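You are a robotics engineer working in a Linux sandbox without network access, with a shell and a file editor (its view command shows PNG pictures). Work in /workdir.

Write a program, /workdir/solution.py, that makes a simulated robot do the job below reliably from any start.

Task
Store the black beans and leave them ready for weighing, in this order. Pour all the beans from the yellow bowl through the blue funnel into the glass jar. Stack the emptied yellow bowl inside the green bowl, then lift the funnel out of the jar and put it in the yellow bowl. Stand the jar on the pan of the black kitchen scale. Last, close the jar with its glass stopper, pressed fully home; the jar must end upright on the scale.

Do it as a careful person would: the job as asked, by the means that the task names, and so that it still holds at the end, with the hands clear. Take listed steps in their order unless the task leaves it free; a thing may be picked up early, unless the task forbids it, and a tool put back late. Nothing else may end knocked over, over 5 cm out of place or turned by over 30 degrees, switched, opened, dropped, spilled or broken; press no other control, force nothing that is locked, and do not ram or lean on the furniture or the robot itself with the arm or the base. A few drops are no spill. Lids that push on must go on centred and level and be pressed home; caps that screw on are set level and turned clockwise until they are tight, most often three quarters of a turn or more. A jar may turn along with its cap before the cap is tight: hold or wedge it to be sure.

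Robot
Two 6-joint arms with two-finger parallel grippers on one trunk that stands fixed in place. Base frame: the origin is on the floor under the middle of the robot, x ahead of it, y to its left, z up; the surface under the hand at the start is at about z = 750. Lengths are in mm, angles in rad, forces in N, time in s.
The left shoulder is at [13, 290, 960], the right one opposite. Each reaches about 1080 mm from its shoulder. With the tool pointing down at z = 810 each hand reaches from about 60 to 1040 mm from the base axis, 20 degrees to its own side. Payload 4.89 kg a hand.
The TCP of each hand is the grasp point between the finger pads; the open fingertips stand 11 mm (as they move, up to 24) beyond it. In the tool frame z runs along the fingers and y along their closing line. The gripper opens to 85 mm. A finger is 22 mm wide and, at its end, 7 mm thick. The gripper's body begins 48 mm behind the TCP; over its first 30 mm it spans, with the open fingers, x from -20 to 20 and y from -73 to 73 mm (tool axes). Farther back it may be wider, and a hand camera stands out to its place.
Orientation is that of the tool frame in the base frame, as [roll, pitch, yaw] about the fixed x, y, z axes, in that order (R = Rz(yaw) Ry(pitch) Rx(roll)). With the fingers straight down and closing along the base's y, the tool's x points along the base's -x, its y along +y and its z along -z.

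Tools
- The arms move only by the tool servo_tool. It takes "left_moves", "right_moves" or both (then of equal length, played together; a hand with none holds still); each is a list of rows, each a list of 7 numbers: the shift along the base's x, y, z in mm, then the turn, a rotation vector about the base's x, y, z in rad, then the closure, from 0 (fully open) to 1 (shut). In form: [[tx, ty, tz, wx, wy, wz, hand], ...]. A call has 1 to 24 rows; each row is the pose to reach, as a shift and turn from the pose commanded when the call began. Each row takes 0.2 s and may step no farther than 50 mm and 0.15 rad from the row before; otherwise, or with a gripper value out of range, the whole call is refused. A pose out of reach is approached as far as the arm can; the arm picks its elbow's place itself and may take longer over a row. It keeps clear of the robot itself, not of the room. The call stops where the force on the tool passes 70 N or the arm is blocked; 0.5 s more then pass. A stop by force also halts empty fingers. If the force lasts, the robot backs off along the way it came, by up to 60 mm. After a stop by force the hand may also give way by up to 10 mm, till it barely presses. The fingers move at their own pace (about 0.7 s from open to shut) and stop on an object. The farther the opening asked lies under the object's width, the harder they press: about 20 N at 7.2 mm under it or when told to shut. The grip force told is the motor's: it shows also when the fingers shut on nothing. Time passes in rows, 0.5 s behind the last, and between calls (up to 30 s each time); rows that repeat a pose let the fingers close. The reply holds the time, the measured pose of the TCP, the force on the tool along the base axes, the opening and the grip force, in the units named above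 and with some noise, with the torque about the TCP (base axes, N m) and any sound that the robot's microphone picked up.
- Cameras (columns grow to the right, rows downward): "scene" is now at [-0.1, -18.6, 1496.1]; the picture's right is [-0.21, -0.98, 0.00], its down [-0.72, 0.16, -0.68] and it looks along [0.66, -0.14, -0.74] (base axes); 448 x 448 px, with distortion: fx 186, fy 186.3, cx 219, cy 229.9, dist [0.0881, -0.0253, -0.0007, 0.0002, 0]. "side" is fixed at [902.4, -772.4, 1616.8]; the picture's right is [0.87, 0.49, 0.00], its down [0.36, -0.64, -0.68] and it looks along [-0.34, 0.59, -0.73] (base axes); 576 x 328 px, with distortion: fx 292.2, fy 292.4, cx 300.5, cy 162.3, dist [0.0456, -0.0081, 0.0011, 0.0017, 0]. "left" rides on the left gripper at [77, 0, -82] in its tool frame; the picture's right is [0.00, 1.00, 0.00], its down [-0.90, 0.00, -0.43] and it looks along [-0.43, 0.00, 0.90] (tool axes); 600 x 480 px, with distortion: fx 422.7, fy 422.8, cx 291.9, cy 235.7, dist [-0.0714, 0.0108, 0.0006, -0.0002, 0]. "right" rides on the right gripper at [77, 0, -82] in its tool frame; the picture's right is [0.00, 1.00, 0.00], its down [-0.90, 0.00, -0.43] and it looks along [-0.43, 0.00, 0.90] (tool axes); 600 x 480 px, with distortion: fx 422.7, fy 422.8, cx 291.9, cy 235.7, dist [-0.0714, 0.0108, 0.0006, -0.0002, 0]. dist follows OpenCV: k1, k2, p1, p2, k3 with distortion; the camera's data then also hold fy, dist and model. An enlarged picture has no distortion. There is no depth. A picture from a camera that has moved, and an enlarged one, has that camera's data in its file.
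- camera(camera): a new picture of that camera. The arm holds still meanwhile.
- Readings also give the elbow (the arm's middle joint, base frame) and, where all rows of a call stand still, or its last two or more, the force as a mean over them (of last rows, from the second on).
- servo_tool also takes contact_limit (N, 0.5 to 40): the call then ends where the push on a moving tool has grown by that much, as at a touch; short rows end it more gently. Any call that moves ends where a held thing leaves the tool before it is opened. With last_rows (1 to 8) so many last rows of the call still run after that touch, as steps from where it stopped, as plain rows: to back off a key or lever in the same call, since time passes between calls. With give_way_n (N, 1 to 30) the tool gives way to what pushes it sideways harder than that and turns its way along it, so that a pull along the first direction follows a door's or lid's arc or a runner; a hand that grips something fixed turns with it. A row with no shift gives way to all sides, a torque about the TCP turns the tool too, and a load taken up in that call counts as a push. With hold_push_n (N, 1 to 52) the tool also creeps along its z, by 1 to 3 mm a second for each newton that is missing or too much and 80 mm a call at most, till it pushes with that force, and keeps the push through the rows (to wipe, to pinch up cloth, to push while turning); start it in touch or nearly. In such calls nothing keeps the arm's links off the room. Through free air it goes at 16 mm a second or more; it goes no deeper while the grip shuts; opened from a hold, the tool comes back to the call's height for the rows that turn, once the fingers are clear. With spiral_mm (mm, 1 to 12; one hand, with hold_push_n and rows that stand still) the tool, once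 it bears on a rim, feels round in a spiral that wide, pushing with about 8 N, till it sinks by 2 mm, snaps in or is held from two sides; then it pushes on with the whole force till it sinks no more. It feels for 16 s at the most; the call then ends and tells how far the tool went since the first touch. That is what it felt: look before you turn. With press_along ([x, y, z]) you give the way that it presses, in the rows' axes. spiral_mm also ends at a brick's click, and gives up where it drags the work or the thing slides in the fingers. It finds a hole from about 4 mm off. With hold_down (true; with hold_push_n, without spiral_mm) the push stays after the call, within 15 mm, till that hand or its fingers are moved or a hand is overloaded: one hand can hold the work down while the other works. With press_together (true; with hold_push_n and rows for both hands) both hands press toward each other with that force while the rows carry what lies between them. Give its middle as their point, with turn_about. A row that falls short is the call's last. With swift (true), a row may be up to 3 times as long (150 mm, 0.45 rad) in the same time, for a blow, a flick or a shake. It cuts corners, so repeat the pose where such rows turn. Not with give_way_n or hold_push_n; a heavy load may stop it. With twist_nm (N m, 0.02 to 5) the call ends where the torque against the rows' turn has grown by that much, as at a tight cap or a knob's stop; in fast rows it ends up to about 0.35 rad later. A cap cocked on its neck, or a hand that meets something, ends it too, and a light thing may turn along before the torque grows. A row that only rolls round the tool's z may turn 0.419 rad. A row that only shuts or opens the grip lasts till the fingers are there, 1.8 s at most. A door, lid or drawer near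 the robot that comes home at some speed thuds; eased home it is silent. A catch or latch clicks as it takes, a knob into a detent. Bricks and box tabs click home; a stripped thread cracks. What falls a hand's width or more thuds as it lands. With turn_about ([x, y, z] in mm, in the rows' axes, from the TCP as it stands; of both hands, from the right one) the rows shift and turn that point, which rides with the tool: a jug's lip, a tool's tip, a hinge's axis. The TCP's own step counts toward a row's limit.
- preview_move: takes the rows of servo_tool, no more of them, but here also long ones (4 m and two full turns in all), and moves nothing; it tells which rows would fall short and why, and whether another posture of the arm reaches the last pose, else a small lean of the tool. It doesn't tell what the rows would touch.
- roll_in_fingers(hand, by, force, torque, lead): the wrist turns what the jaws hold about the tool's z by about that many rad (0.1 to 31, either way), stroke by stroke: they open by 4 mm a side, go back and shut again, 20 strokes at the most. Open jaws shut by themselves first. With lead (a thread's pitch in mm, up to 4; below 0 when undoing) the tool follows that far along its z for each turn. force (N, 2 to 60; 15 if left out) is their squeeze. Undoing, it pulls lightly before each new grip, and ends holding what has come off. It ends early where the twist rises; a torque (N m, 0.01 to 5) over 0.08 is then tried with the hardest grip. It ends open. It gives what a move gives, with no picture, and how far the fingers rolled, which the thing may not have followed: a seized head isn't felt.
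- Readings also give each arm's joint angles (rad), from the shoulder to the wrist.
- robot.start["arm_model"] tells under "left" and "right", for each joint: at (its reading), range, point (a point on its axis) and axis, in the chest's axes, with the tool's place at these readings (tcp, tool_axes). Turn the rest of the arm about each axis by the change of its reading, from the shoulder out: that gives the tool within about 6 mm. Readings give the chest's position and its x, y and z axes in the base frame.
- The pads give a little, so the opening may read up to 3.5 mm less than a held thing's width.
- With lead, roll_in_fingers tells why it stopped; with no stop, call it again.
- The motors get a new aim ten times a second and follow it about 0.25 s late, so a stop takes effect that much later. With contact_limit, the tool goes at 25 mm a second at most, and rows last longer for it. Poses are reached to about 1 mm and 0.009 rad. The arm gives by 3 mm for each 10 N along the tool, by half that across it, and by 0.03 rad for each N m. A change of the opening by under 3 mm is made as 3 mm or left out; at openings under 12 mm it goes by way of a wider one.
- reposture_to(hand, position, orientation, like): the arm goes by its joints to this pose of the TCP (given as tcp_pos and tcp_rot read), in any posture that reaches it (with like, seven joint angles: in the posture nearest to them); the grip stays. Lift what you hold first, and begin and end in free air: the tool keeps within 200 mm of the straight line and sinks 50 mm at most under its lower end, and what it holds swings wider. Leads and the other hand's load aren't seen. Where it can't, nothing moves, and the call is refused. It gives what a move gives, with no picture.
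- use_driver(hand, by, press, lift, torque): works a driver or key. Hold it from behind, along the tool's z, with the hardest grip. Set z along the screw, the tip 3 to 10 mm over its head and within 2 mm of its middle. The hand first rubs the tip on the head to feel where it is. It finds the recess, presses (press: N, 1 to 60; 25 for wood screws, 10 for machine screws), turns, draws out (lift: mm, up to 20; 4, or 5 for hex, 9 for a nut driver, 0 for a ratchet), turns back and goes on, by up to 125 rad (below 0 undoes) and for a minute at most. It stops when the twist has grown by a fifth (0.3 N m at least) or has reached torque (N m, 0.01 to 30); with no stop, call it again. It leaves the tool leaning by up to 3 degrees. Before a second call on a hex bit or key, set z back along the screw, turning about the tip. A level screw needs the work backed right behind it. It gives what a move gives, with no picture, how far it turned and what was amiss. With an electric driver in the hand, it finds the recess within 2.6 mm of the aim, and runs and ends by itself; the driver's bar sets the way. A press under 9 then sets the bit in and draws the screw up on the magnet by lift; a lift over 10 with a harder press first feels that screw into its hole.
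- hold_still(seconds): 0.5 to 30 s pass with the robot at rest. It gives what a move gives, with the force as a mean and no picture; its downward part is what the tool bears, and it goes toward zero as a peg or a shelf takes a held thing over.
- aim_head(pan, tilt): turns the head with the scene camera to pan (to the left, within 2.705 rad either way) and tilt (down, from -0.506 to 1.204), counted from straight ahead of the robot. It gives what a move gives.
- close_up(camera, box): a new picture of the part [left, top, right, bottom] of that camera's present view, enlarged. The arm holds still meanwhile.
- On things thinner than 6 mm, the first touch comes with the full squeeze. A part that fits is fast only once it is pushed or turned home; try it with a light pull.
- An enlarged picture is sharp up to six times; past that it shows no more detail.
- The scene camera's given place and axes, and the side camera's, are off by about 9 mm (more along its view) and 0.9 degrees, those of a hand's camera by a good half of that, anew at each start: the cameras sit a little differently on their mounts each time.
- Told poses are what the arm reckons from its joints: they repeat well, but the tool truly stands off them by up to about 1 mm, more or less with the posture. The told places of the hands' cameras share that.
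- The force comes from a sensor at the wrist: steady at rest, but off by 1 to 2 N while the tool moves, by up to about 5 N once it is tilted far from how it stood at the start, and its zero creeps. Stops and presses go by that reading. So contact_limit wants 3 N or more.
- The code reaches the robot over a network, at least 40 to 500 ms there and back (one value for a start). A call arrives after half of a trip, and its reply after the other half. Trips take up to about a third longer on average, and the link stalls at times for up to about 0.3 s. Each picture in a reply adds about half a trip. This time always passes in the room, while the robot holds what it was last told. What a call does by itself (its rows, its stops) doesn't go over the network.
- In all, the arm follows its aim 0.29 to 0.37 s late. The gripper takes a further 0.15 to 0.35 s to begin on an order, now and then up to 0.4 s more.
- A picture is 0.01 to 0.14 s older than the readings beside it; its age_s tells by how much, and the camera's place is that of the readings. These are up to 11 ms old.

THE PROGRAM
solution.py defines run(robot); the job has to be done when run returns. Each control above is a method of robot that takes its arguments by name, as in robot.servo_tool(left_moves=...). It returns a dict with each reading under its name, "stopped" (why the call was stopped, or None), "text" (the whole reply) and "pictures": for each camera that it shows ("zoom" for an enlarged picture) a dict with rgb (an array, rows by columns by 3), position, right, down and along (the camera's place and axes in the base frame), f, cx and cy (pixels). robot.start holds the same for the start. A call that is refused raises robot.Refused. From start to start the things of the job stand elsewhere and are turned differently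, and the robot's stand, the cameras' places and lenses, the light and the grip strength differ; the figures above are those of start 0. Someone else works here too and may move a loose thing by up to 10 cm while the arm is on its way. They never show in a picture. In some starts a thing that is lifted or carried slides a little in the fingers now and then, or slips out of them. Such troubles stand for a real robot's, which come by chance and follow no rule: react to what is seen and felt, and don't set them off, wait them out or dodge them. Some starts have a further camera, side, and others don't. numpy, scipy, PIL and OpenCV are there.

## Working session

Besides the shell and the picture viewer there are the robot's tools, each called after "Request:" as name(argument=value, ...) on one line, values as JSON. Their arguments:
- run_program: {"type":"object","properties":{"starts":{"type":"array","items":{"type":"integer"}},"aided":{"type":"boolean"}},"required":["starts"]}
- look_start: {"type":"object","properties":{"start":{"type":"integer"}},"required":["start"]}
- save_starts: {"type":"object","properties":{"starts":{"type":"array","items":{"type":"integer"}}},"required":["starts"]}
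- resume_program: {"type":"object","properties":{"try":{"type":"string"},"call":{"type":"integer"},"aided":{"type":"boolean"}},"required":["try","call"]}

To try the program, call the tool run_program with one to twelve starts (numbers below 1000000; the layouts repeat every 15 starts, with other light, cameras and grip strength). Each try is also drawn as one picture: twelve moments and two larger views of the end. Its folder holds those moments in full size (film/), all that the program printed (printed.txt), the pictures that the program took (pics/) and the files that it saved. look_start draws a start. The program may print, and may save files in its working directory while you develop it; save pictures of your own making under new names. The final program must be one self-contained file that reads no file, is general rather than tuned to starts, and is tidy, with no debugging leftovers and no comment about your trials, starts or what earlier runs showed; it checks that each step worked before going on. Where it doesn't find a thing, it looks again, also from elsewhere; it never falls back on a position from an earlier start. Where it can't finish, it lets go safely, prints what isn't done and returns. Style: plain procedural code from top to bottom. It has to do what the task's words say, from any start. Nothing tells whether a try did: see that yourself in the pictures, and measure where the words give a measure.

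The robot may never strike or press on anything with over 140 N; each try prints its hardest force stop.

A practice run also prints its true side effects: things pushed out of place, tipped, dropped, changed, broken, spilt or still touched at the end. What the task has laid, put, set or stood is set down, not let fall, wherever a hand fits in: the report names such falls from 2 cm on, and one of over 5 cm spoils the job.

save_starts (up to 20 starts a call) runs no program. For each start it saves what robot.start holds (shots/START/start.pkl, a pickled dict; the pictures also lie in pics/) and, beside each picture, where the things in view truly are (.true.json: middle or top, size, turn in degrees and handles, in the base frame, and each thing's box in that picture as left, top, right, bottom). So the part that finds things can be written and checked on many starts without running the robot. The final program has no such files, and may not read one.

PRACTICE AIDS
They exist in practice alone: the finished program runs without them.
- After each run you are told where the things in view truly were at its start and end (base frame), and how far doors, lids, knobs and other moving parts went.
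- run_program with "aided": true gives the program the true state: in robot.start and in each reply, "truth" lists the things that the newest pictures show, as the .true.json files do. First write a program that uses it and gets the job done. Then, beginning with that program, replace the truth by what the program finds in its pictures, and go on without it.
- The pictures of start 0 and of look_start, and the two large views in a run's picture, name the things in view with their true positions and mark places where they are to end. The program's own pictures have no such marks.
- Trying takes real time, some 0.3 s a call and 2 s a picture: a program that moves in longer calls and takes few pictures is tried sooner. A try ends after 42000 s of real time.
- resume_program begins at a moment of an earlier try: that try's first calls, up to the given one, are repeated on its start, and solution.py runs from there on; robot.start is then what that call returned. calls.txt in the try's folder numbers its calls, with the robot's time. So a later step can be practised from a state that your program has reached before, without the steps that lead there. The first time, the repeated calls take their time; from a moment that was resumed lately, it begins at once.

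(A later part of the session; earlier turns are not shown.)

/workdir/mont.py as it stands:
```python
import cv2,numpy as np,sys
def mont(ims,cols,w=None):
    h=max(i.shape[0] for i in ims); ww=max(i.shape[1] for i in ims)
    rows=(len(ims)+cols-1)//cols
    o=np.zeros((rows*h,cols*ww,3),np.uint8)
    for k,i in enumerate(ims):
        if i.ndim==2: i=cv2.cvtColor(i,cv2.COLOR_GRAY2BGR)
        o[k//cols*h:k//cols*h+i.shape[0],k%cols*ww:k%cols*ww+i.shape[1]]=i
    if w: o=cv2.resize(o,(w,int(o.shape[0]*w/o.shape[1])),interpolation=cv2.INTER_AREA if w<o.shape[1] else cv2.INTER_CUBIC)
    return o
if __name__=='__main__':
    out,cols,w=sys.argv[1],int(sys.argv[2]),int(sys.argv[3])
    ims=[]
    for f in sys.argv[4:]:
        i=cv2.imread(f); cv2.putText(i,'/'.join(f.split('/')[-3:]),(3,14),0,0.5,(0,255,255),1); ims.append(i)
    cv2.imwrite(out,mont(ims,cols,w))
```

Request:
run_program(starts=[9], aided=true)

```text
start 9: the program ran to its end; ended at 43 s after 29 calls; force stops 0; side effects: none; picture: runs/002_start9/film.png
truly, at the start (base frame, mm): bowl middle [548.0, -17.0, 779.0], turned 90.0 degrees; glass jar middle [673.0, -28.0, 806.0], turned 85.0 degrees; green bowl top [846.0, -194.0, 755.0], turned -156.0 degrees; funnel middle [673.0, -32.0, 856.0], turned 90.0 degrees; yellow bowl top [548.0, -17.0, 755.0], turned 90.0 degrees; kitchen scale pan top [370.0, -50.0, 768.0], turned -180.0 degrees; glass stopper middle [648.0, 313.0, 772.0], turned 90.0 degrees
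truly, at the end (base frame, mm): bowl middle [548.0, -17.0, 779.0], turned 90.0 degrees; glass jar middle [673.0, -28.0, 806.0], turned 85.0 degrees; green bowl top [846.0, -194.0, 755.0], turned -156.0 degrees; funnel middle [673.0, -32.0, 856.0], turned 90.0 degrees; yellow bowl top [548.0, -17.0, 755.0], turned 90.0 degrees; kitchen scale pan top [370.0, -50.0, 768.0], turned -180.0 degrees; bowl middle [846.0, -194.0, 779.0], turned -156.0 degrees; glass stopper middle [648.0, 313.0, 772.0], turned 90.0 degrees; kitchen scale middle [370.0, -32.0, 759.0], turned -180.0 degrees
truly, parts that move: kitchen scale tare button slides from 0 (shut) to 2 (open) mm: -0 at the start, -0 to -0 on the way, -0 at the end
13.5, 885.0]
left_tcp_rot: [-3.136, -0.44, 3.138]
left_wrist_force: [-0.7, 0.1, -2.5]
left_moment: [-0.03, 0.01, 0.0]
left_grip_width: 85.2
left_gripper_force: 0.1
left_joint angles: [-0.038, 0.675, 0.0, 1.274, 1.51, 1.585, -0.038]
left_elbow: [325.8, 422.9, 1292.1]
right_tcp_pos: [514.0, -223.7, 1188.6]
right_tcp_rot: [3.142, 0.0, -3.141]
right_wrist_force: [-0.7, -0.3, -0.2]
right_moment: [0.04, -0.1, -0.03]
right_grip_width: 85.2
right_gripper_force: 0.0
right_joint angles: [0.134, -0.031, 0.0, 1.485, 1.454, 1.571, 0.134]
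right_elbow: [46.1, -414.8, 1384.9]
left joints allow a turn about the tool's z of: [2.967, -2.967]
chest position: [0.1, -0.2, 960.0]
chest axes: [[1.0, 0.0, 0.0], [0.0, 1.0, 0.0], [0.0, 0.0, 1.0]]
head pan, tilt: [0.021, 0.904]
[]
taken
[{'name': 'bowl', 'centre': [548.0, -17.0, 779.0], 'size': [136.0, 136.0, 58.0], 'yaw': 90.0, 'tilt': 0, 'foot_top_z': [750.0, 808.0]}, {'name': 'glass jar', 'centre': [673.0, -28.0, 806.0], 'size': [110.0, 110.0, 112.0], 'yaw': 85.0, 'tilt': 0, 'foot_top_z': [750.0, 862.0]}, {'name': 'green bowl', 'top': [846.0, -194.0, 755.0], 'size': [50.0, 50.0], 'yaw': -156.0}, {'name': 'funnel', 'centre': [673.0, -32.0, 856.0], 'size': [121.0, 87.0, 72.0], 'yaw': 90.0, 'tilt': 0, 'foot_top_z': [819.0, 892.0]}, {'name': 'yellow bowl', 'top': [548.0, -17.0, 755.0], 'size': [50.0, 50.0], 'yaw': 90.0}, {'name': 'kitchen scale pan', 'top': [370.0, -50.0, 768.0], 'size': [146.0, 140.0], 'yaw': -180.0}, {'name': 'glass stopper', 'centre': [648.0, 313.0, 772.0], 'size': [83.0, 83.0, 44.0], 'yaw': 90.0, 'tilt': 0, 'foot_top_z': [750.0, 794.0]}, {'name': 'flour scoop', 'centre': [958.0, 593.0, 771.0], 'size': [219.0, 75.0, 41.0], 'yaw': 170.0, 'tilt': 0, 'foot_top_z': [750.0, 791.0], 'handles': [[893.0, 603.0, 775.0]]}]
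[589.93419611 313.         885.60435079]
[472.47859076 313.         913.61894294]
[624.77152029 145.72392481 906.68912371]
1.96 times; it has an f, cx and cy of its own
{'position': array([595.1, 253.2, 896.8]), 'right': array([0.9631, 0.269 , 0.0021]), 'down': array([ 0.058 , -0.215 ,  0.9749]), 'along': array([ 0.2627, -0.9388, -0.2228]), 'f': 829.9, 'cx': 283.3, 'cy': 230.9, 'age_s': 0.074} (479, 600, 3)
[706.76646872 -28.         993.04486362]
[ 608.54098273  -28.         1002.82087905]
[581.41287846 -17.         972.05644137]
[ 403.19188455  -30.         1011.06367746]
[ 615.90482334 -233.6626756   902.84706423]
[ 665.64886804 -249.78914277  902.38853613]
3.03 times; it has an f, cx and cy of its own
```

```bash
cd /workdir; ls runs runs/002_start9 runs/002_start9/pics; cat runs/002_start9/calls.txt | head -40; python3 mont.py v/a.png 3 1800 $(ls runs/002_start9/pics/*.png | grep -v 000_)
```

```text
runs:
002_start9

runs/002_start9:
calls.txt
film
film.png
gb_side.pkl
jar_obl.pkl
jar_side.pkl
jar_side2.pkl
jar_top.pkl
pics
printed.txt
scale_top.pkl
solution.py
stop_side.pkl
stop_side2.pkl
stop_top.pkl
yb_top.pkl

runs/002_start9/pics:
000_left.json
000_left.png
000_right.json
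000_right.png
000_scene.json
000_scene.png
000_side.json
000_side.png
002_left.json
002_left.png
005_left.json
005_left.png
007_left.json
007_left.png
011_left.json
011_left.png
012_zoom.json
012_zoom.png
017_right.json
017_right.png
020_right.json
020_right.png
022_right.json
022_right.png
024_right.json
024_right.png
030_right.json
030_right.png
035_right.json
035_right.png
036_zoom.json
036_zoom.png
1 2.6 s servo_tool
2 2.9 s camera
3 5.2 s servo_tool
4 5.4 s camera
5 7.3 s servo_tool
6 7.5 s camera
7 10.9 s servo_tool
8 12.5 s servo_tool
9 12.7 s camera
10 13.1 s close_up
11 14.7 s servo_tool
12 18.1 s servo_tool
13 20.8 s servo_tool
14 21.1 s camera
15 23.1 s servo_tool
16 23.4 s camera
17 25.4 s servo_tool
18 25.7 s camera
19 27.8 s servo_tool
20 28.0 s camera
21 30.8 s servo_tool
22 34.4 s servo_tool
23 35.9 s servo_tool
24 36.2 s camera
25 37.8 s servo_tool
26 40.4 s servo_tool
27 41.9 s servo_tool
28 42.1 s camera
29 42.5 s close_up
```

View /workdir/v/a.png

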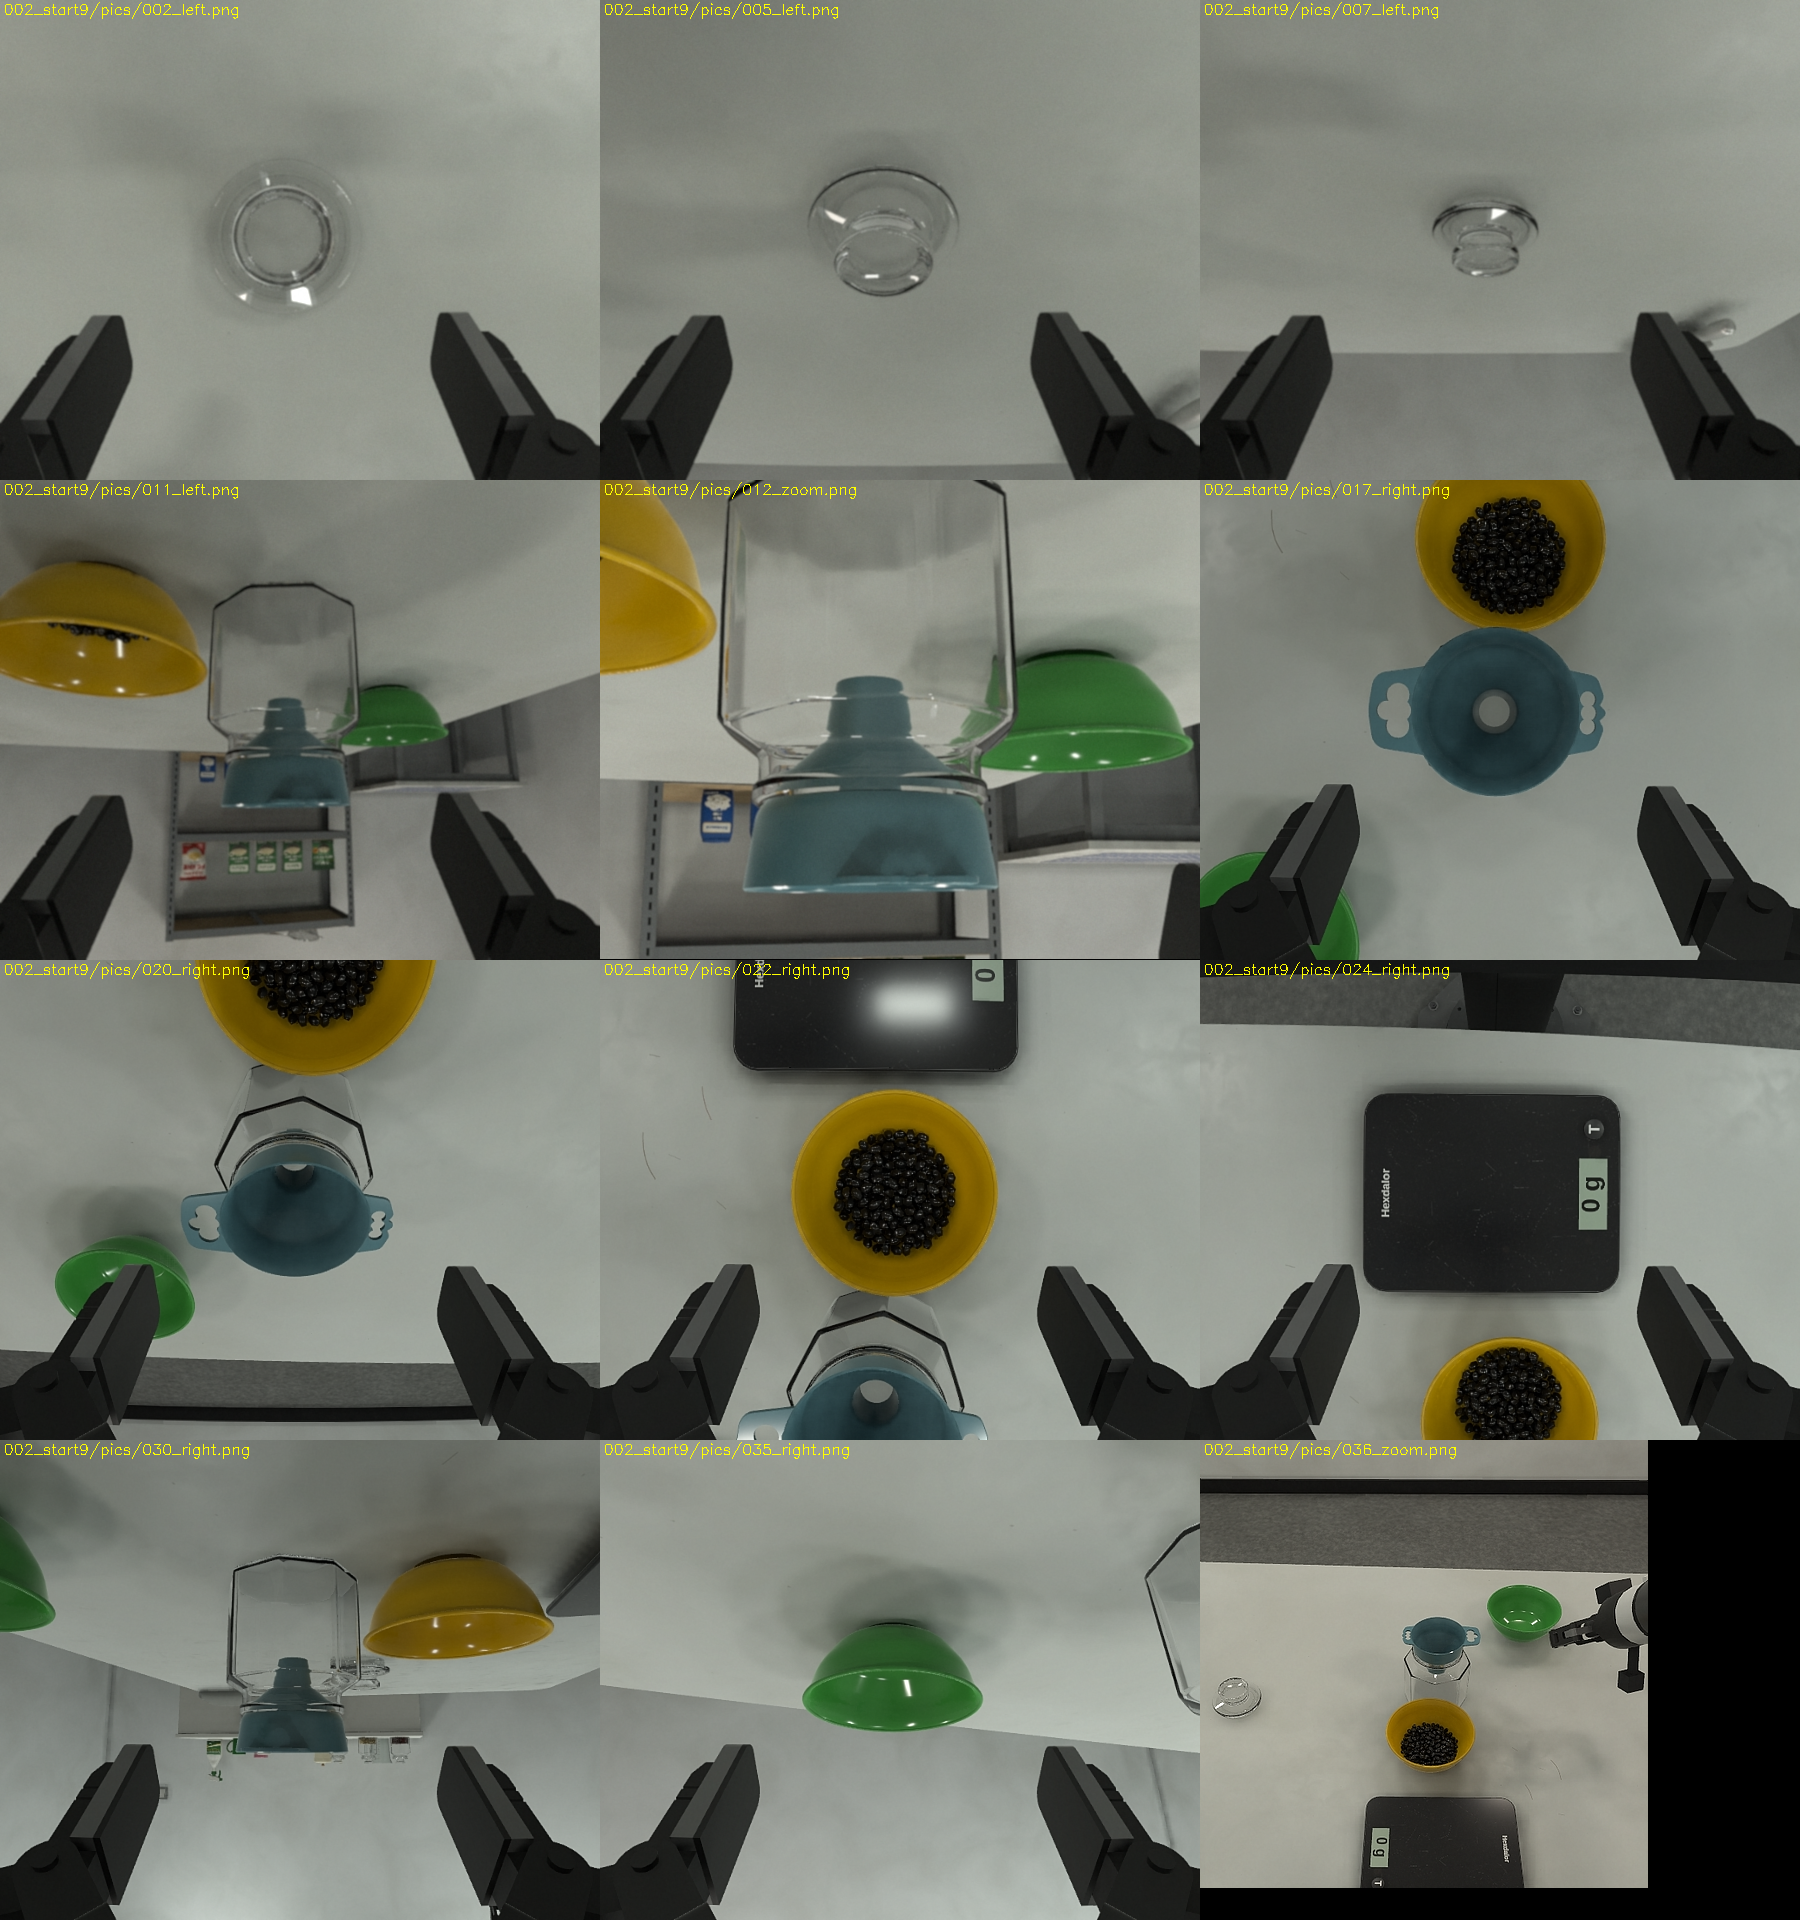

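```bash
cd /workdir; cat > geo.py <<'E'
import numpy as np, cv2, pickle
def proj(c,P):
    d=np.asarray(P,float)-c['position']
    z=d@np.array(c['along']); x=d@np.array(c['right'])/z; y=d@np.array(c['down'])/z
    if 'dist' in c:
        k1,k2,p1,p2,k3=c['dist']; r2=x*x+y*y; f=1+k1*r2+k2*r2*r2+k3*r2**3
        x,y=x*f+2*p1*x*y+p2*(r2+2*x*x), y*f+p1*(r2+2*y*y)+2*p2*x*y
    return np.stack([c['f']*x+c['cx'],c.get('fy',c['f'])*y+c['cy']],-1)
def side(c,xy,rr,z0,z1,s=6):
    v=np.array([*xy,0])-c['position']; v[2]=0; v/=np.linalg.norm(v); u=np.array([v[1],-v[0],0])
    r,z=np.meshgrid(np.arange(-rr,rr,1/s),np.arange(z1,z0,-1/s))
    P=np.array([*xy,0])+r[...,None]*u+z[...,None]*np.array([0,0,1.])
    m=proj(c,P).astype(np.float32)
    im=cv2.remap(c['rgb'][...,::-1].copy(),m[...,0],m[...,1],cv2.INTER_CUBIC)
    im=cv2.convertScaleAbs(im,alpha=1.5)
    for zz in range(int(np.ceil(z0/10)*10),int(z1),10):
        y=int((z1-zz)*s); cv2.putText(im,str(zz),(0,y),0,0.4,(0,0,255),1)
        for r_ in range(-int(rr/10)*10,int(rr),10): cv2.circle(im,(int((r_+rr)*s),y),1,(0,0,255),-1)
    for r_ in range(-int(rr/10)*10,int(rr),10): cv2.putText(im,str(r_),(int((r_+rr)*s)-8,12),0,0.4,(0,0,255),1)
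    return im
E
python3 - <<'E'
from geo import *
from mont import mont
L=lambda n,c: pickle.load(open(f'runs/002_start9/{n}.pkl','rb'))['pictures'][c]
a=side(L('jar_side','left'),(673,-28),75,735,905,5)
b=side(L('jar_side2','right'),(673,-28),75,735,905,5)
c=side(L('jar_side2','right'),(548,-17),75,735,825,5)
d=side(L('stop_side2','left'),(648,313),75,730,810,5)
cv2.imwrite('v/a.png',mont([a,b,np.vstack([c,d])],3,2000))
E
```

```text
(no output)
```

View /workdir/v/a.png

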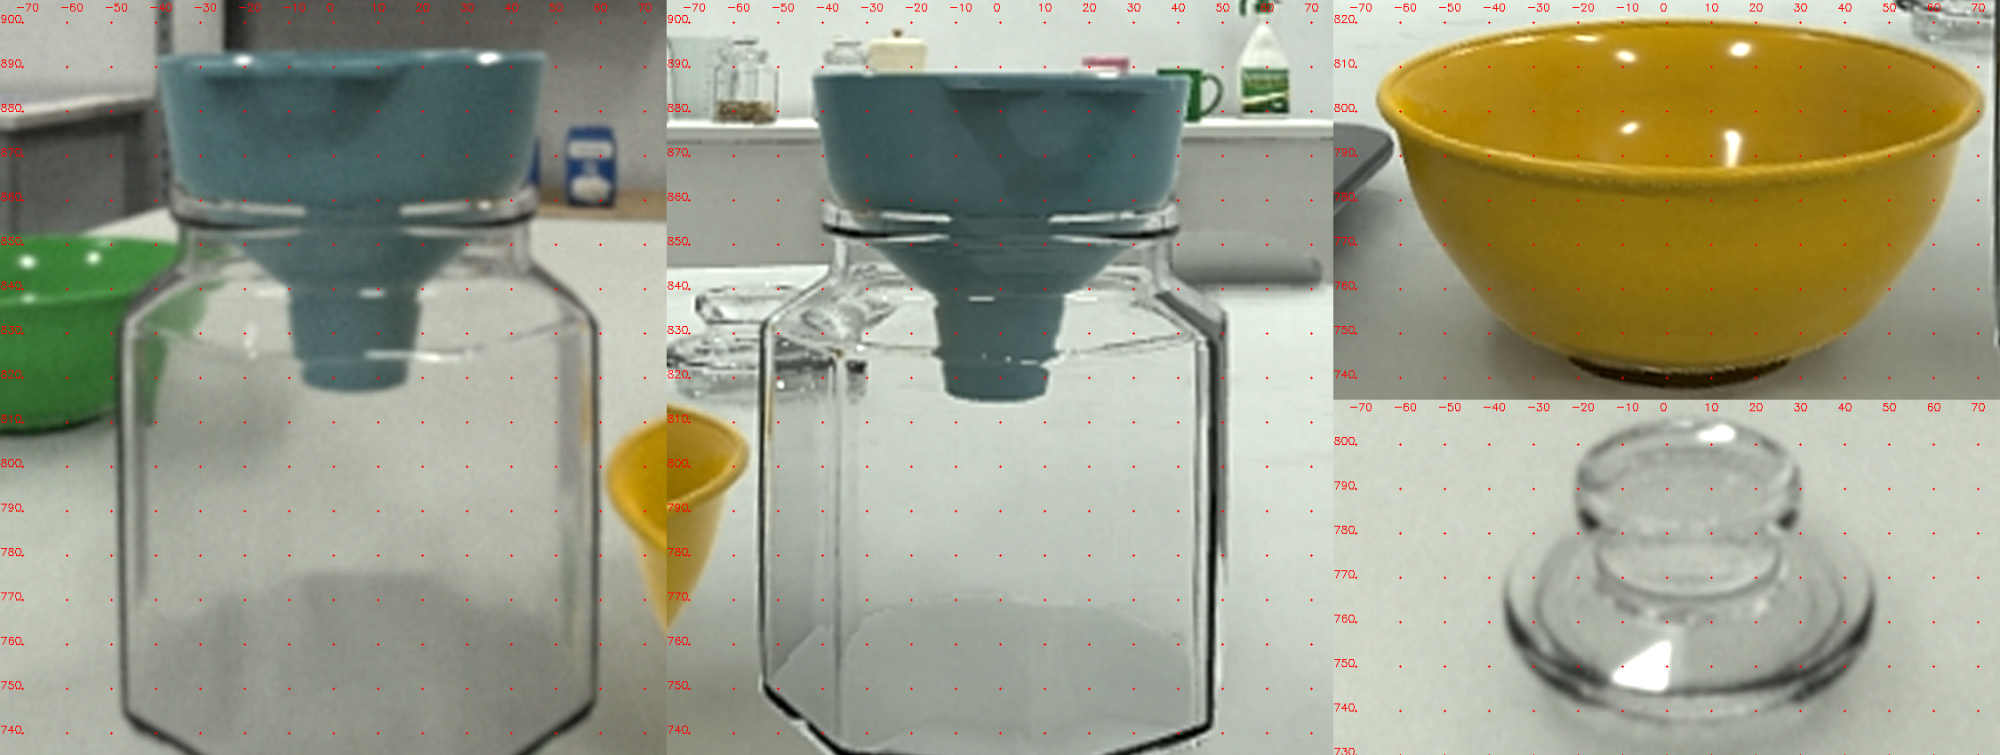

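```bash
cd /workdir; cat > lib1.py <<'E'
import numpy as np, cv2, pickle, time
from scipy.spatial.transform import Rotation as Rot
DOWN=np.diag([-1.,1.,-1.]); UP=np.array([0,0,1.])
def rot(v): return Rot.from_rotvec(v).as_matrix()
def rz(a): return rot([0,0,a])
def ry(a): return rot([0,a,0])
def rx(a): return rot([a,0,0])
def logr(R): return Rot.from_matrix(R).as_rotvec()
D=np.radians
S={}
def init(robot):
    S['robot']=robot; S['last']=robot.start; S['grip']={h:float(np.clip(1-robot.start[h+'_grip_width']/85,0,1)) for h in('left','right')}
def pose(h):
    r=S['last']; return np.array(r[h+'_tcp_pos'],float),Rot.from_euler('xyz',r[h+'_tcp_rot']).as_matrix()
def servo(h,rows,**kw):
    r=S['robot'].servo_tool(**{h+'_moves':[[float(x) for x in q] for q in rows]},**kw); S['last']=r
    if r['stopped']: print('STOP',h,r['stopped'],r[h+'_tcp_pos'],r[h+'_wrist_force'])
    return r
def follow(h,poses,**kw):
    for k in range(0,len(poses),24):
        p0,R0=pose(h)
        r=servo(h,[[*(p-p0),*logr(R@R0.T),S['grip'][h]] for p,R in poses[k:k+24]],**kw)
        if r['stopped']: return r
    return r
def split(h,R):
    q=Rot.from_matrix(R@DOWN).as_quat(); mid=0.3 if h=='right' else -0.3
    yaw=(2*np.arctan2(q[2],q[3])-mid+np.pi)%(2*np.pi)-np.pi+mid
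    return yaw,rz(-yaw)@R
def move(h,p=None,R=None,step=40,astep=0.12,about=None,**kw):
    p0,R0=pose(h); p=p0 if p is None else np.array(p,float); R=R0 if R is None else R
    y0,T0=split(h,R0); y1,T1=split(h,R); w=logr(T1@T0.T)
    c=np.zeros(3) if about is None else np.array(about)
    ang=np.hypot(y1-y0,np.linalg.norm(w))
    n=max(1,int(np.ceil(max((np.linalg.norm(p+R@c-p0-R0@c)+ang*np.linalg.norm(c))/step,ang/astep))))
    ps=[]
    for t in np.arange(1,n+1)/n:
        Rt=rz(y0+(y1-y0)*t)@rot(w*t)@T0
        ps.append(((p0+R0@c)*(1-t)+(p+R@c)*t-Rt@c,Rt))
    return follow(h,ps,**kw)
def shift(h,d,**kw): return move(h,pose(h)[0]+d,**kw)
def grip(h,w,n=2):
    S['grip'][h]=float(np.clip(1-w/85,0,1)); return servo(h,[[0]*6+[S['grip'][h]]]*n)
def snap(cam,name=None):
    r=S['robot'].camera(camera=cam)
    if name: pickle.dump({**S['last'],**r},open(f'{name}.pkl','wb'))
    return r
def truth(r=None):
    r=r or snap('scene'); o={}
    for t in r['truth']: o.setdefault(t['name'],[]).append(t)
    return o
def lookat(target,dist,yaw,elev):
    R=rz(yaw)@ry(elev-D(64.55))@DOWN
    al=R@np.array([-0.43,0,0.903])
    return np.array(target)-al*dist-R@np.array([77,0,-82.]),R
def info(h,tag=''):
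    r=S['last']; print(tag,'t',r['time'],h,r[h+'_tcp_pos'],'F',r[h+'_wrist_force'],'M',r[h+'_moment'],'w',r[h+'_grip_width'],'gf',r[h+'_gripper_force'],'q',r[h+'_joint angles'])
def show(names=('bowl','funnel','glass jar')):
    T=truth()
    for n in names:
        for t in T.get(n,[]): print('   ',{k:v for k,v in t.items() if k!='size'})
    return T
E
cat lib1.py > solution.py; cat >> solution.py <<'E'
BETA=D(20)
# tool in bowl frame (origin rim centre, x towards grasp)
RG=ry(BETA)@rz(D(90))@DOWN
PG=np.array([65.0,0,0])+RG[:,2]*(22-24)
def run(robot):
    init(robot); t0=time.time()
    T=truth(robot.start); yb=np.array(T['yellow bowl'][0]['top']); yb[2]=808; jar=np.array(T['glass jar'][0]['centre']); jar[2]=892
    print(RG,PG)
    move('left',[450,400,1150])
    B=rz(D(-90)); p,R=yb+B@PG,B@RG
    move('right',p-R[:,2]*80,R); grip('right',30); snap('right','pre'); info('right')
    move('right',p,R,contact_limit=5); info('right'); grip('right',0,3); info('right','gripped'); snap('right','gripped'); show()
    away=(yb-jar)*[1,1,0]; away/=np.linalg.norm(away)
    shift('right',away*8+UP*8,step=5); shift('right',away*12+UP*40,step=10); r=robot.hold_still(seconds=1); S['last']=r; info('right','lifted'); show(); snap('right','lifted')
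    c=yb+away*20; c[2]=975
    move('right',c+B@PG,R,step=20)
    az=np.arctan2(jar[1]+420,jar[0]-60)-0.15
    def pour_pose(th,back,h):
        B=rz(az)@ry(-th); lip=jar+rz(az)@[back,0,h]
        return lip+B@(PG+[68,0,0]),B@RG
    about=RG.T@(-PG)
    move('right',*pour_pose(0,15,80),about=about,step=25); info('right')
    p,R=lookat(jar+[0,0,-10],300,az-D(60),D(55)); print(p); move('left',p,R); info('left'); snap('left','w0')
    print('real',time.time()-t0)
    for th,back,h in [(15,15,60),(30,15,40),(45,15,22),(55,15,14)]+[(t,15,np.interp(t,[55,75,90],[14,7,5])) for t in range(60,110,3)]:
        move('right',*pour_pose(D(th),back,h),step=15,astep=0.05 if th<58 else 0.012); info('right',th); snap('left',f'w{th}')
    show(); snap('right','end')
    print('real',time.time()-t0)
E
```

```text
(no output)
```

Request:
run_program(starts=[9], aided=true)

```text
start 9: the program crashed; ended at 41 s after 27 calls; force stops 0; side effects: yellow bowl is still touched; picture: runs/003_start9/film.png
truly, at the start (base frame, mm): bowl middle [548.0, -17.0, 779.0], turned 90.0 degrees; glass jar middle [673.0, -28.0, 806.0], turned 85.0 degrees; green bowl top [846.0, -194.0, 755.0], turned -156.0 degrees; funnel middle [673.0, -32.0, 856.0], turned 90.0 degrees; yellow bowl top [548.0, -17.0, 755.0], turned 90.0 degrees; kitchen scale pan top [370.0, -50.0, 768.0], turned -180.0 degrees; glass stopper middle [648.0, 313.0, 772.0], turned 90.0 degrees
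truly, at the end (base frame, mm): bowl middle [752.0, 7.0, 940.0], turned -156.0 degrees; glass jar middle [673.0, -28.0, 806.0], turned 85.0 degrees; green bowl top [846.0, -194.0, 755.0], turned -156.0 degrees; funnel middle [673.0, -32.0, 856.0], turned 90.0 degrees; yellow bowl top [764.0, 12.0, 920.0], turned -156.0 degrees; kitchen scale pan top [370.0, -50.0, 768.0], turned -180.0 degrees; bowl middle [846.0, -194.0, 779.0], turned -156.0 degrees; kitchen scale middle [370.0, -32.0, 759.0], turned -180.0 degrees; glass stopper middle [648.0, 313.0, 772.0], turned 90.0 degrees
0.248, 0.349, 0.0, 2.026, 2.461, 1.236, 0.257]
    {'name': 'bowl', 'centre': [528.0, -15.0, 827.0], 'yaw': 91.0, 'tilt': 0, 'foot_top_z': [797.0, 856.0]}
    {'name': 'bowl', 'centre': [846.0, -194.0, 779.0], 'yaw': -156.0, 'tilt': 0, 'foot_top_z': [750.0, 808.0]}
    {'name': 'funnel', 'centre': [673.0, -32.0, 856.0], 'yaw': 90.0, 'tilt': 0, 'foot_top_z': [819.0, 892.0]}
    {'name': 'glass jar', 'centre': [673.0, -28.0, 806.0], 'yaw': 85.0, 'tilt': 0, 'foot_top_z': [750.0, 862.0]}
 t 26.2 right [754.6, -6.7, 974.4] F [-0.9, -0.4, -1.3] M [0.04, -0.21, -0.05] w 5.2 gf 25.8 q [0.326, 1.175, 0.0, 0.113, 0.977, 1.426, -1.154]
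[ 606.15639874   20.5582088  1059.65484325]
 t 29.3 left [606.5, 19.8, 1059.1] F [0.4, -0.2, 0.0] M [0.01, 0.04, 0.0] w 85.2 gf 0.0 q [0.422, 0.337, 0.0, 1.438, 1.937, 1.539, -0.204]
real 32.35970497131348
15 t 31.1 right [757.8, -4.6, 975.2] F [-0.9, -0.7, -1.5] M [0.07, -0.21, -0.06] w 5.2 gf 25.5 q [0.333, 1.22, 0.0, 0.019, 0.942, 1.443, -1.194]
30 t 35.3 right [791.4, 24.9, 1000.5] F [0.1, 0.5, -1.7] M [-0.04, -0.05, -0.03] w 5.2 gf 26.3 q [0.389, 0.831, 0.0, 0.803, 1.808, 1.569, -1.592]
45 t 37.0 right [788.4, 23.2, 1002.2] F [0.7, 0.5, -1.5] M [-0.05, 0.07, -0.05] w 5.2 gf 25.8 q [0.387, 0.791, 0.0, 0.888, 1.895, 1.566, -1.602]
55 t 38.5 right [788.3, 23.2, 1002.2] F [0.7, 0.4, -1.2] M [-0.04, 0.07, -0.04] w 5.2 gf 25.9 q [0.387, 0.791, 0.0, 0.888, 1.895, 1.566, -1.602]
Traceback (most recent call last):
  File "solution.py", line 87, in run
    move('right',*pour_pose(D(th),back,h),step=15,astep=0.05 if th<58 else 0.012); info('right',th); snap('left',f'w{th}')
    ~~~~^^^^^^^^^^^^^^^^^^^^^^^^^^^^^^^^^^^^^^^^^^^^^^^^^^^^^^^^^^^^^^^^^^^^^^^^^
  File "solution.py", line 39, in move
    return follow(h,ps,**kw)
  File "solution.py", line 22, in follow
    r=servo(h,[[*(p-p0),*logr(R@R0.T),S['grip'][h]] for p,R in poses[k:k+24]],**kw)
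  File "solution.py", line 16, in servo
    r=S['robot'].servo_tool(**{h+'_moves':[[float(x) for x in q] for q in rows]},**kw); S['last']=r
Refused: row 1 steps farther than a row can; nothing moved
```

```bash
cd /workdir; cat runs/003_start9/printed.txt | head -30
```

```text
[[-2.08653677e-16 -9.39692621e-01 -3.42020143e-01]
 [-1.00000000e+00  2.22044605e-16  0.00000000e+00]
 [ 7.59437276e-17  3.42020143e-01 -9.39692621e-01]] [65.68404029  0.          1.87938524]
 t 6.9 right [547.6, -109.7, 885.2] F [0.5, -0.3, 0.0] M [0.03, 0.07, -0.02] w 29.6 gf 0.1 q [0.185, 0.304, 0.0, 1.991, 2.363, 1.229, 0.201]
 t 11.4 right [548.1, -83.3, 809.8] F [0.4, -0.4, 0.4] M [0.04, 0.07, -0.01] w 29.6 gf 0.1 q [0.234, 0.473, 0.0, 2.007, 2.562, 1.232, 0.243]
gripped t 13.6 right [548.1, -83.3, 809.8] F [0.9, -0.4, 0.5] M [0.09, 0.12, -0.04] w 5.2 gf 26.2 q [0.234, 0.473, 0.0, 2.007, 2.562, 1.23, 0.243]
    {'name': 'bowl', 'centre': [548.0, -17.0, 779.0], 'yaw': 90.0, 'tilt': 0, 'foot_top_z': [750.0, 808.0]}
    {'name': 'bowl', 'centre': [846.0, -194.0, 779.0], 'yaw': -156.0, 'tilt': 0, 'foot_top_z': [750.0, 808.0]}
    {'name': 'funnel', 'centre': [673.0, -32.0, 856.0], 'yaw': 90.0, 'tilt': 0, 'foot_top_z': [819.0, 892.0]}
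    {'name': 'glass jar', 'centre': [673.0, -28.0, 806.0], 'yaw': 85.0, 'tilt': 0, 'foot_top_z': [750.0, 862.0]}
lifted t 19.7 right [528.1, -81.1, 857.8] F [0.4, 0.0, -2.0] M [-0.04, 0.06, -0.03] w 5.2 gf 25.7 q [0.248, 0.349, 0.0, 2.026, 2.461, 1.236, 0.257]
    {'name': 'bowl', 'centre': [528.0, -15.0, 827.0], 'yaw': 91.0, 'tilt': 0, 'foot_top_z': [797.0, 856.0]}
    {'name': 'bowl', 'centre': [846.0, -194.0, 779.0], 'yaw': -156.0, 'tilt': 0, 'foot_top_z': [750.0, 808.0]}
    {'name': 'funnel', 'centre': [673.0, -32.0, 856.0], 'yaw': 90.0, 'tilt': 0, 'foot_top_z': [819.0, 892.0]}
    {'name': 'glass jar', 'centre': [673.0, -28.0, 806.0], 'yaw': 85.0, 'tilt': 0, 'foot_top_z': [750.0, 862.0]}
 t 26.2 right [754.6, -6.7, 974.4] F [-0.9, -0.4, -1.3] M [0.04, -0.21, -0.05] w 5.2 gf 25.8 q [0.326, 1.175, 0.0, 0.113, 0.977, 1.426, -1.154]
[ 606.15639874   20.5582088  1059.65484325]
 t 29.3 left [606.5, 19.8, 1059.1] F [0.4, -0.2, 0.0] M [0.01, 0.04, 0.0] w 85.2 gf 0.0 q [0.422, 0.337, 0.0, 1.438, 1.937, 1.539, -0.204]
real 32.35970497131348
15 t 31.1 right [757.8, -4.6, 975.2] F [-0.9, -0.7, -1.5] M [0.07, -0.21, -0.06] w 5.2 gf 25.5 q [0.333, 1.22, 0.0, 0.019, 0.942, 1.443, -1.194]
30 t 35.3 right [791.4, 24.9, 1000.5] F [0.1, 0.5, -1.7] M [-0.04, -0.05, -0.03] w 5.2 gf 26.3 q [0.389, 0.831, 0.0, 0.803, 1.808, 1.569, -1.592]
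45 t 37.0 right [788.4, 23.2, 1002.2] F [0.7, 0.5, -1.5] M [-0.05, 0.07, -0.05] w 5.2 gf 25.8 q [0.387, 0.791, 0.0, 0.888, 1.895, 1.566, -1.602]
55 t 38.5 right [788.3, 23.2, 1002.2] F [0.7, 0.4, -1.2] M [-0.04, 0.07, -0.04] w 5.2 gf 25.9 q [0.387, 0.791, 0.0, 0.888, 1.895, 1.566, -1.602]
Traceback (most recent call last):
  File "solution.py", line 87, in run
    move('right',*pour_pose(D(th),back,h),step=15,astep=0.05 if th<58 else 0.012); info('right',th); snap('left',f'w{th}')
```

View /workdir/runs/003_start9/film.png

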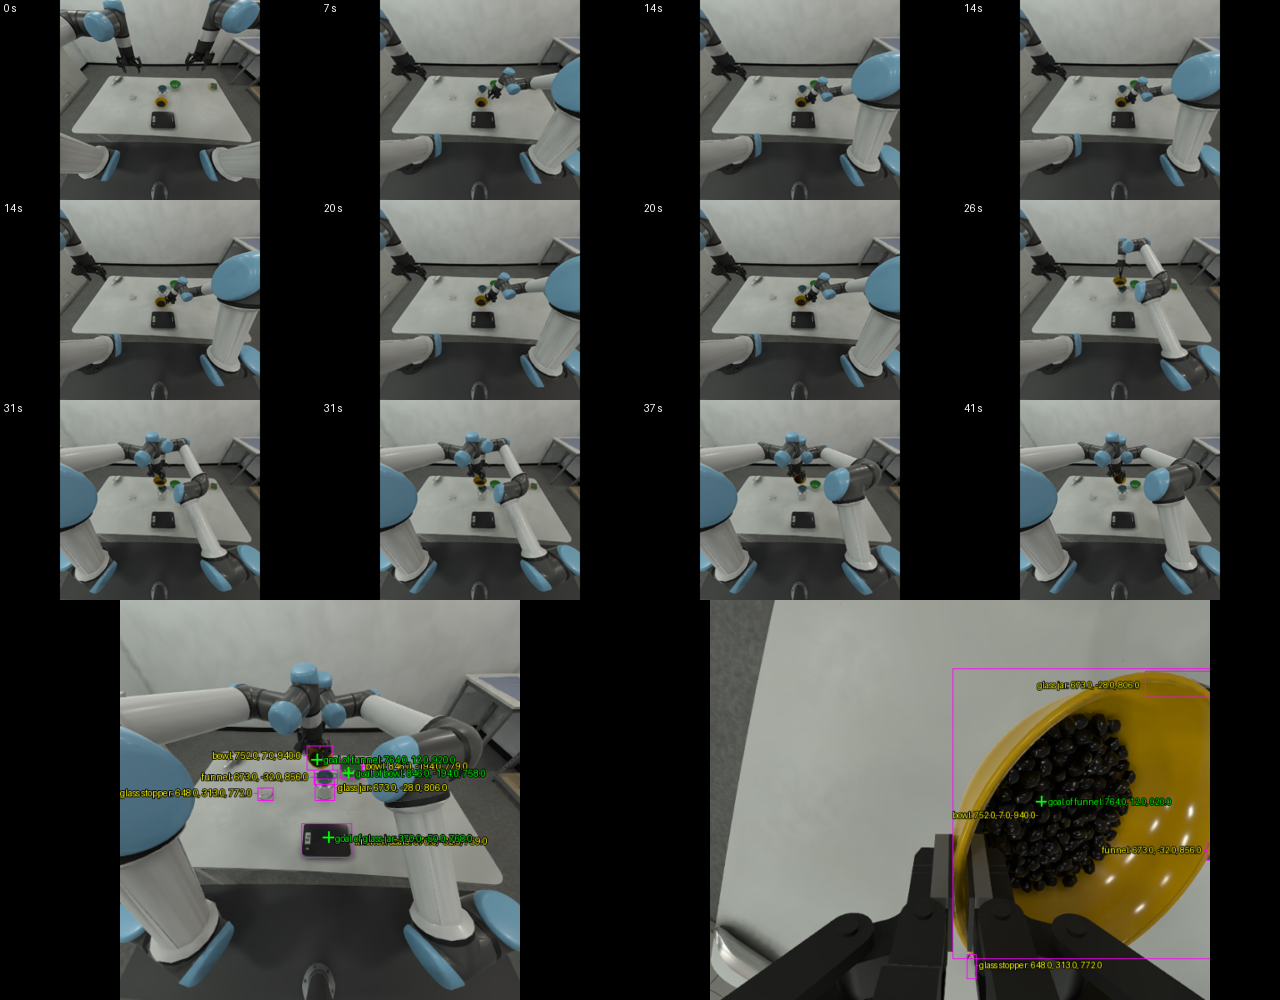

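```bash
cd /workdir; cat > kin.py <<'E'
import numpy as np, pickle
from lib1 import *
st=pickle.load(open('shots/0/start.pkl','rb'))
J=[0,1,3,4,5,6]
def rod(a,t):
    K=np.array([[0,-a[2],a[1]],[a[2],0,-a[0]],[-a[1],a[0],0]]); return np.eye(3)+np.sin(t)*K+(1-np.cos(t))*K@K
def fk(h,q):
    m=st['arm_model'][h]; R=np.array(st['chest axes']).T; t=np.array(st['chest position'],float); P=[];A=[]
    for j,a in zip(J,q):
        ax=np.array(m['axis'][j]); ax/=np.linalg.norm(ax); pt=np.array(m['point'][j])
        P.append(R@pt+t); A.append(R@ax)
        Q=rod(ax,a-m['at'][j]); t=t+R@(pt-Q@pt); R=R@Q
    return R@m['tcp']+t, R@np.array(m['tool_axes']).T, np.array(P), np.array(A)
def ik(h,p,R,q):
    m=st['arm_model'][h]; lim=np.array(m['range'])[J]; q=np.array(q,float)
    for i in range(40):
        p0,R0,P,A=fk(h,q); e=np.r_[(p-p0)/300,logr(R@R0.T)]
        if np.linalg.norm(e)<1e-3: return q
        Jm=np.vstack([np.cross(A,p0-P).T/300,A.T])
        dq=np.linalg.solve(Jm.T@Jm+1e-4*np.eye(6),Jm.T@e); dq*=min(1,0.4/np.abs(dq).max())
        q=np.clip(q+dq,lim[:,0],lim[:,1])
    return None
def q0(h): return np.array(st['arm_model'][h]['at'])[J]
E
cat > search.py <<'E'
from kin import *
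BETA=D(20)
def grasp(gam,pre):
    # bowl frame: lip towards +x ; grasp at azimuth gam ; camera on the side away from lip
    s=np.sign(gam)
    R0=ry(BETA)@rx(0)@rz(D(90)*s)@DOWN
    R=R0@ry(-pre)
    return rz(gam)@np.array([65.7,0,2]),rz(gam)@R
for jar in [np.array([773,11,892.]),np.array([673,-151,892.]),np.array([860,60,892.])]:
  az=np.arctan2(jar[1]+420,jar[0]-60); res=[]
  for gam in (-135,-110,-90,90,110,135):
    for pre in (0,15,30):
      PG,RG=grasp(D(gam),D(pre))
      for psi in range(-180,180,30):
        q=q0('right').copy(); q[0]=az; Q=[];Z=[]
        for th,hh in[(0,80),(30,40),(55,14),(70,7),(85,5),(105,5)]:
            B=rz(az+D(psi))@ry(D(th)); lip=jar+rz(az+D(psi))@[-15,0,hh]
            p,R=lip+B@(PG-[68,0,0]),B@RG
            if th==0: q[5]=np.clip(az-split('right',R)[0],-3,3)
            q=ik('right',p,R,q)
            if q is None: break
            Q.append(q); Z.append(fk('right',q)[2][3:,2].min())
        else:
            Q=np.array(Q); res.append((min(Q[:,2].min()/0.8,np.sin(Q[:,4]).min()/0.7,(min(Z)-830)/120),gam,pre,psi,Q[:,2].min(),np.sin(Q[:,4]).min(),min(Z),Q[0,5],Q[-1,5],(RG[:,0])[0]))
  print(jar)
  for r in sorted(res,reverse=True)[:14]: print(np.round(r,2).tolist())
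E
python3 search.py
```

```text
[773.  11. 892.]
[0.62, 135.0, 0.0, 120.0, 0.49, 0.66, 904.73, -0.16, -0.83, 0.71]
[0.41, -135.0, 0.0, -120.0, 0.53, 0.29, 904.8, -0.18, 0.85, 0.71]
[0.4, 135.0, 15.0, 90.0, 0.68, 0.34, 878.01, 0.48, -1.38, 0.75]
[0.37, -135.0, 0.0, -90.0, 0.64, 0.26, 1005.74, -0.74, -2.36, 0.71]
[0.32, -135.0, 15.0, -120.0, 0.97, 0.53, 868.49, -0.28, 1.15, 0.75]
[0.32, 110.0, 0.0, 90.0, 0.57, 0.22, 870.98, 0.87, -1.02, 0.94]
[0.29, 135.0, 15.0, 120.0, 0.97, 0.83, 864.54, -0.07, -0.96, 0.75]
[0.23, -110.0, 0.0, -120.0, 0.95, 0.41, 857.48, -0.66, 0.71, 0.94]
[0.2, 110.0, 0.0, 120.0, 0.95, 0.76, 853.88, 0.31, -0.53, 0.94]
[0.09, 135.0, 30.0, 90.0, 0.91, 0.51, 841.03, 0.55, -1.41, 0.73]
[0.05, 90.0, 0.0, 90.0, 0.5, 0.25, 835.95, 1.27, -0.89, 1.0]
[0.03, -135.0, 30.0, -120.0, 1.24, 0.71, 833.73, -0.36, 1.22, 0.73]
[0.02, 110.0, 15.0, 90.0, 0.58, 0.31, 832.99, 0.96, -1.26, 0.94]
[0.0, 135.0, 30.0, 150.0, 0.72, 0.84, 830.24, -0.5, -0.72, 0.73]
[ 673. -151.  892.]
[0.99, -110.0, 0.0, -60.0, 0.91, 0.69, 965.44, -1.91, -2.86, 0.94]
[0.96, -135.0, 0.0, -60.0, 0.77, 0.73, 1005.73, -1.37, -2.33, 0.71]
[0.88, -135.0, 15.0, -60.0, 0.9, 0.61, 980.68, -1.49, -2.53, 0.75]
[0.7, -135.0, 30.0, -60.0, 1.02, 0.49, 957.42, -1.63, -2.83, 0.73]
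[0.64, 135.0, 0.0, 60.0, 0.77, 0.45, 1005.69, 0.84, 2.34, 0.71]
[0.62, -135.0, 0.0, -150.0, 0.9, 0.76, 904.81, 0.35, 0.83, 0.71]
[0.62, 135.0, 0.0, 120.0, 1.33, 0.64, 904.74, -0.25, -0.83, 0.71]
[0.62, 135.0, 0.0, 150.0, 0.87, 0.96, 904.74, -0.69, -0.82, 0.71]
[0.57, 110.0, 0.0, 60.0, 0.84, 0.4, 965.42, 1.38, 3.03, 0.94]
[0.55, -135.0, 0.0, -90.0, 1.41, 0.38, 1005.74, -0.72, -2.35, 0.71]
[0.49, -135.0, 0.0, -180.0, 0.39, 0.97, 904.78, 0.78, 0.82, 0.71]
[0.43, 135.0, 15.0, 90.0, 1.42, 0.31, 881.89, 0.36, -1.45, 0.75]
[0.43, 135.0, 0.0, -180.0, 0.34, 0.69, 904.78, -1.09, -0.81, 0.71]
[0.4, 135.0, 15.0, 60.0, 0.76, 0.28, 980.6, 0.96, 2.86, 0.75]
[860.  60. 892.]
[0.02, -135.0, 30.0, -120.0, 0.74, 0.75, 832.81, -0.37, 1.19, 0.73]
[-0.01, 135.0, 30.0, 120.0, 0.76, 0.94, 829.33, 0.08, -1.01, 0.73]
[-0.13, -90.0, 0.0, -120.0, 0.59, 0.51, 814.03, -1.06, 0.49, 1.0]
[-0.14, -110.0, 15.0, -120.0, 0.7, 0.57, 813.36, -0.75, 0.91, 0.94]
[-0.18, 90.0, 0.0, 120.0, 0.59, 0.79, 808.08, 0.75, -0.28, 1.0]
[-0.2, 110.0, 15.0, 120.0, 0.7, 0.84, 805.68, 0.46, -0.67, 0.94]
[-0.27, -135.0, 15.0, -90.0, 0.98, -0.19, 954.94, -0.83, -0.66, 0.75]
[-0.46, -90.0, 15.0, -120.0, 0.48, 0.52, 774.49, -1.13, 0.74, 0.97]
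[-0.46, -110.0, 30.0, -120.0, 0.62, 0.65, 774.24, -0.8, 1.0, 0.87]
[-0.52, -110.0, 15.0, -90.0, 1.08, -0.36, 897.76, -1.31, -1.14, 0.94]
[-0.53, 110.0, 30.0, 120.0, 0.68, 0.89, 766.35, 0.52, -0.73, 0.87]
[-0.53, 110.0, 30.0, 150.0, 0.47, 0.93, 765.86, 0.04, -0.31, 0.87]
[-0.55, -110.0, 30.0, -150.0, 0.44, 0.98, 764.41, -0.31, 0.54, 0.87]
[-0.57, 90.0, 15.0, 120.0, 0.58, 0.8, 762.07, 0.83, -0.43, 0.97]
```

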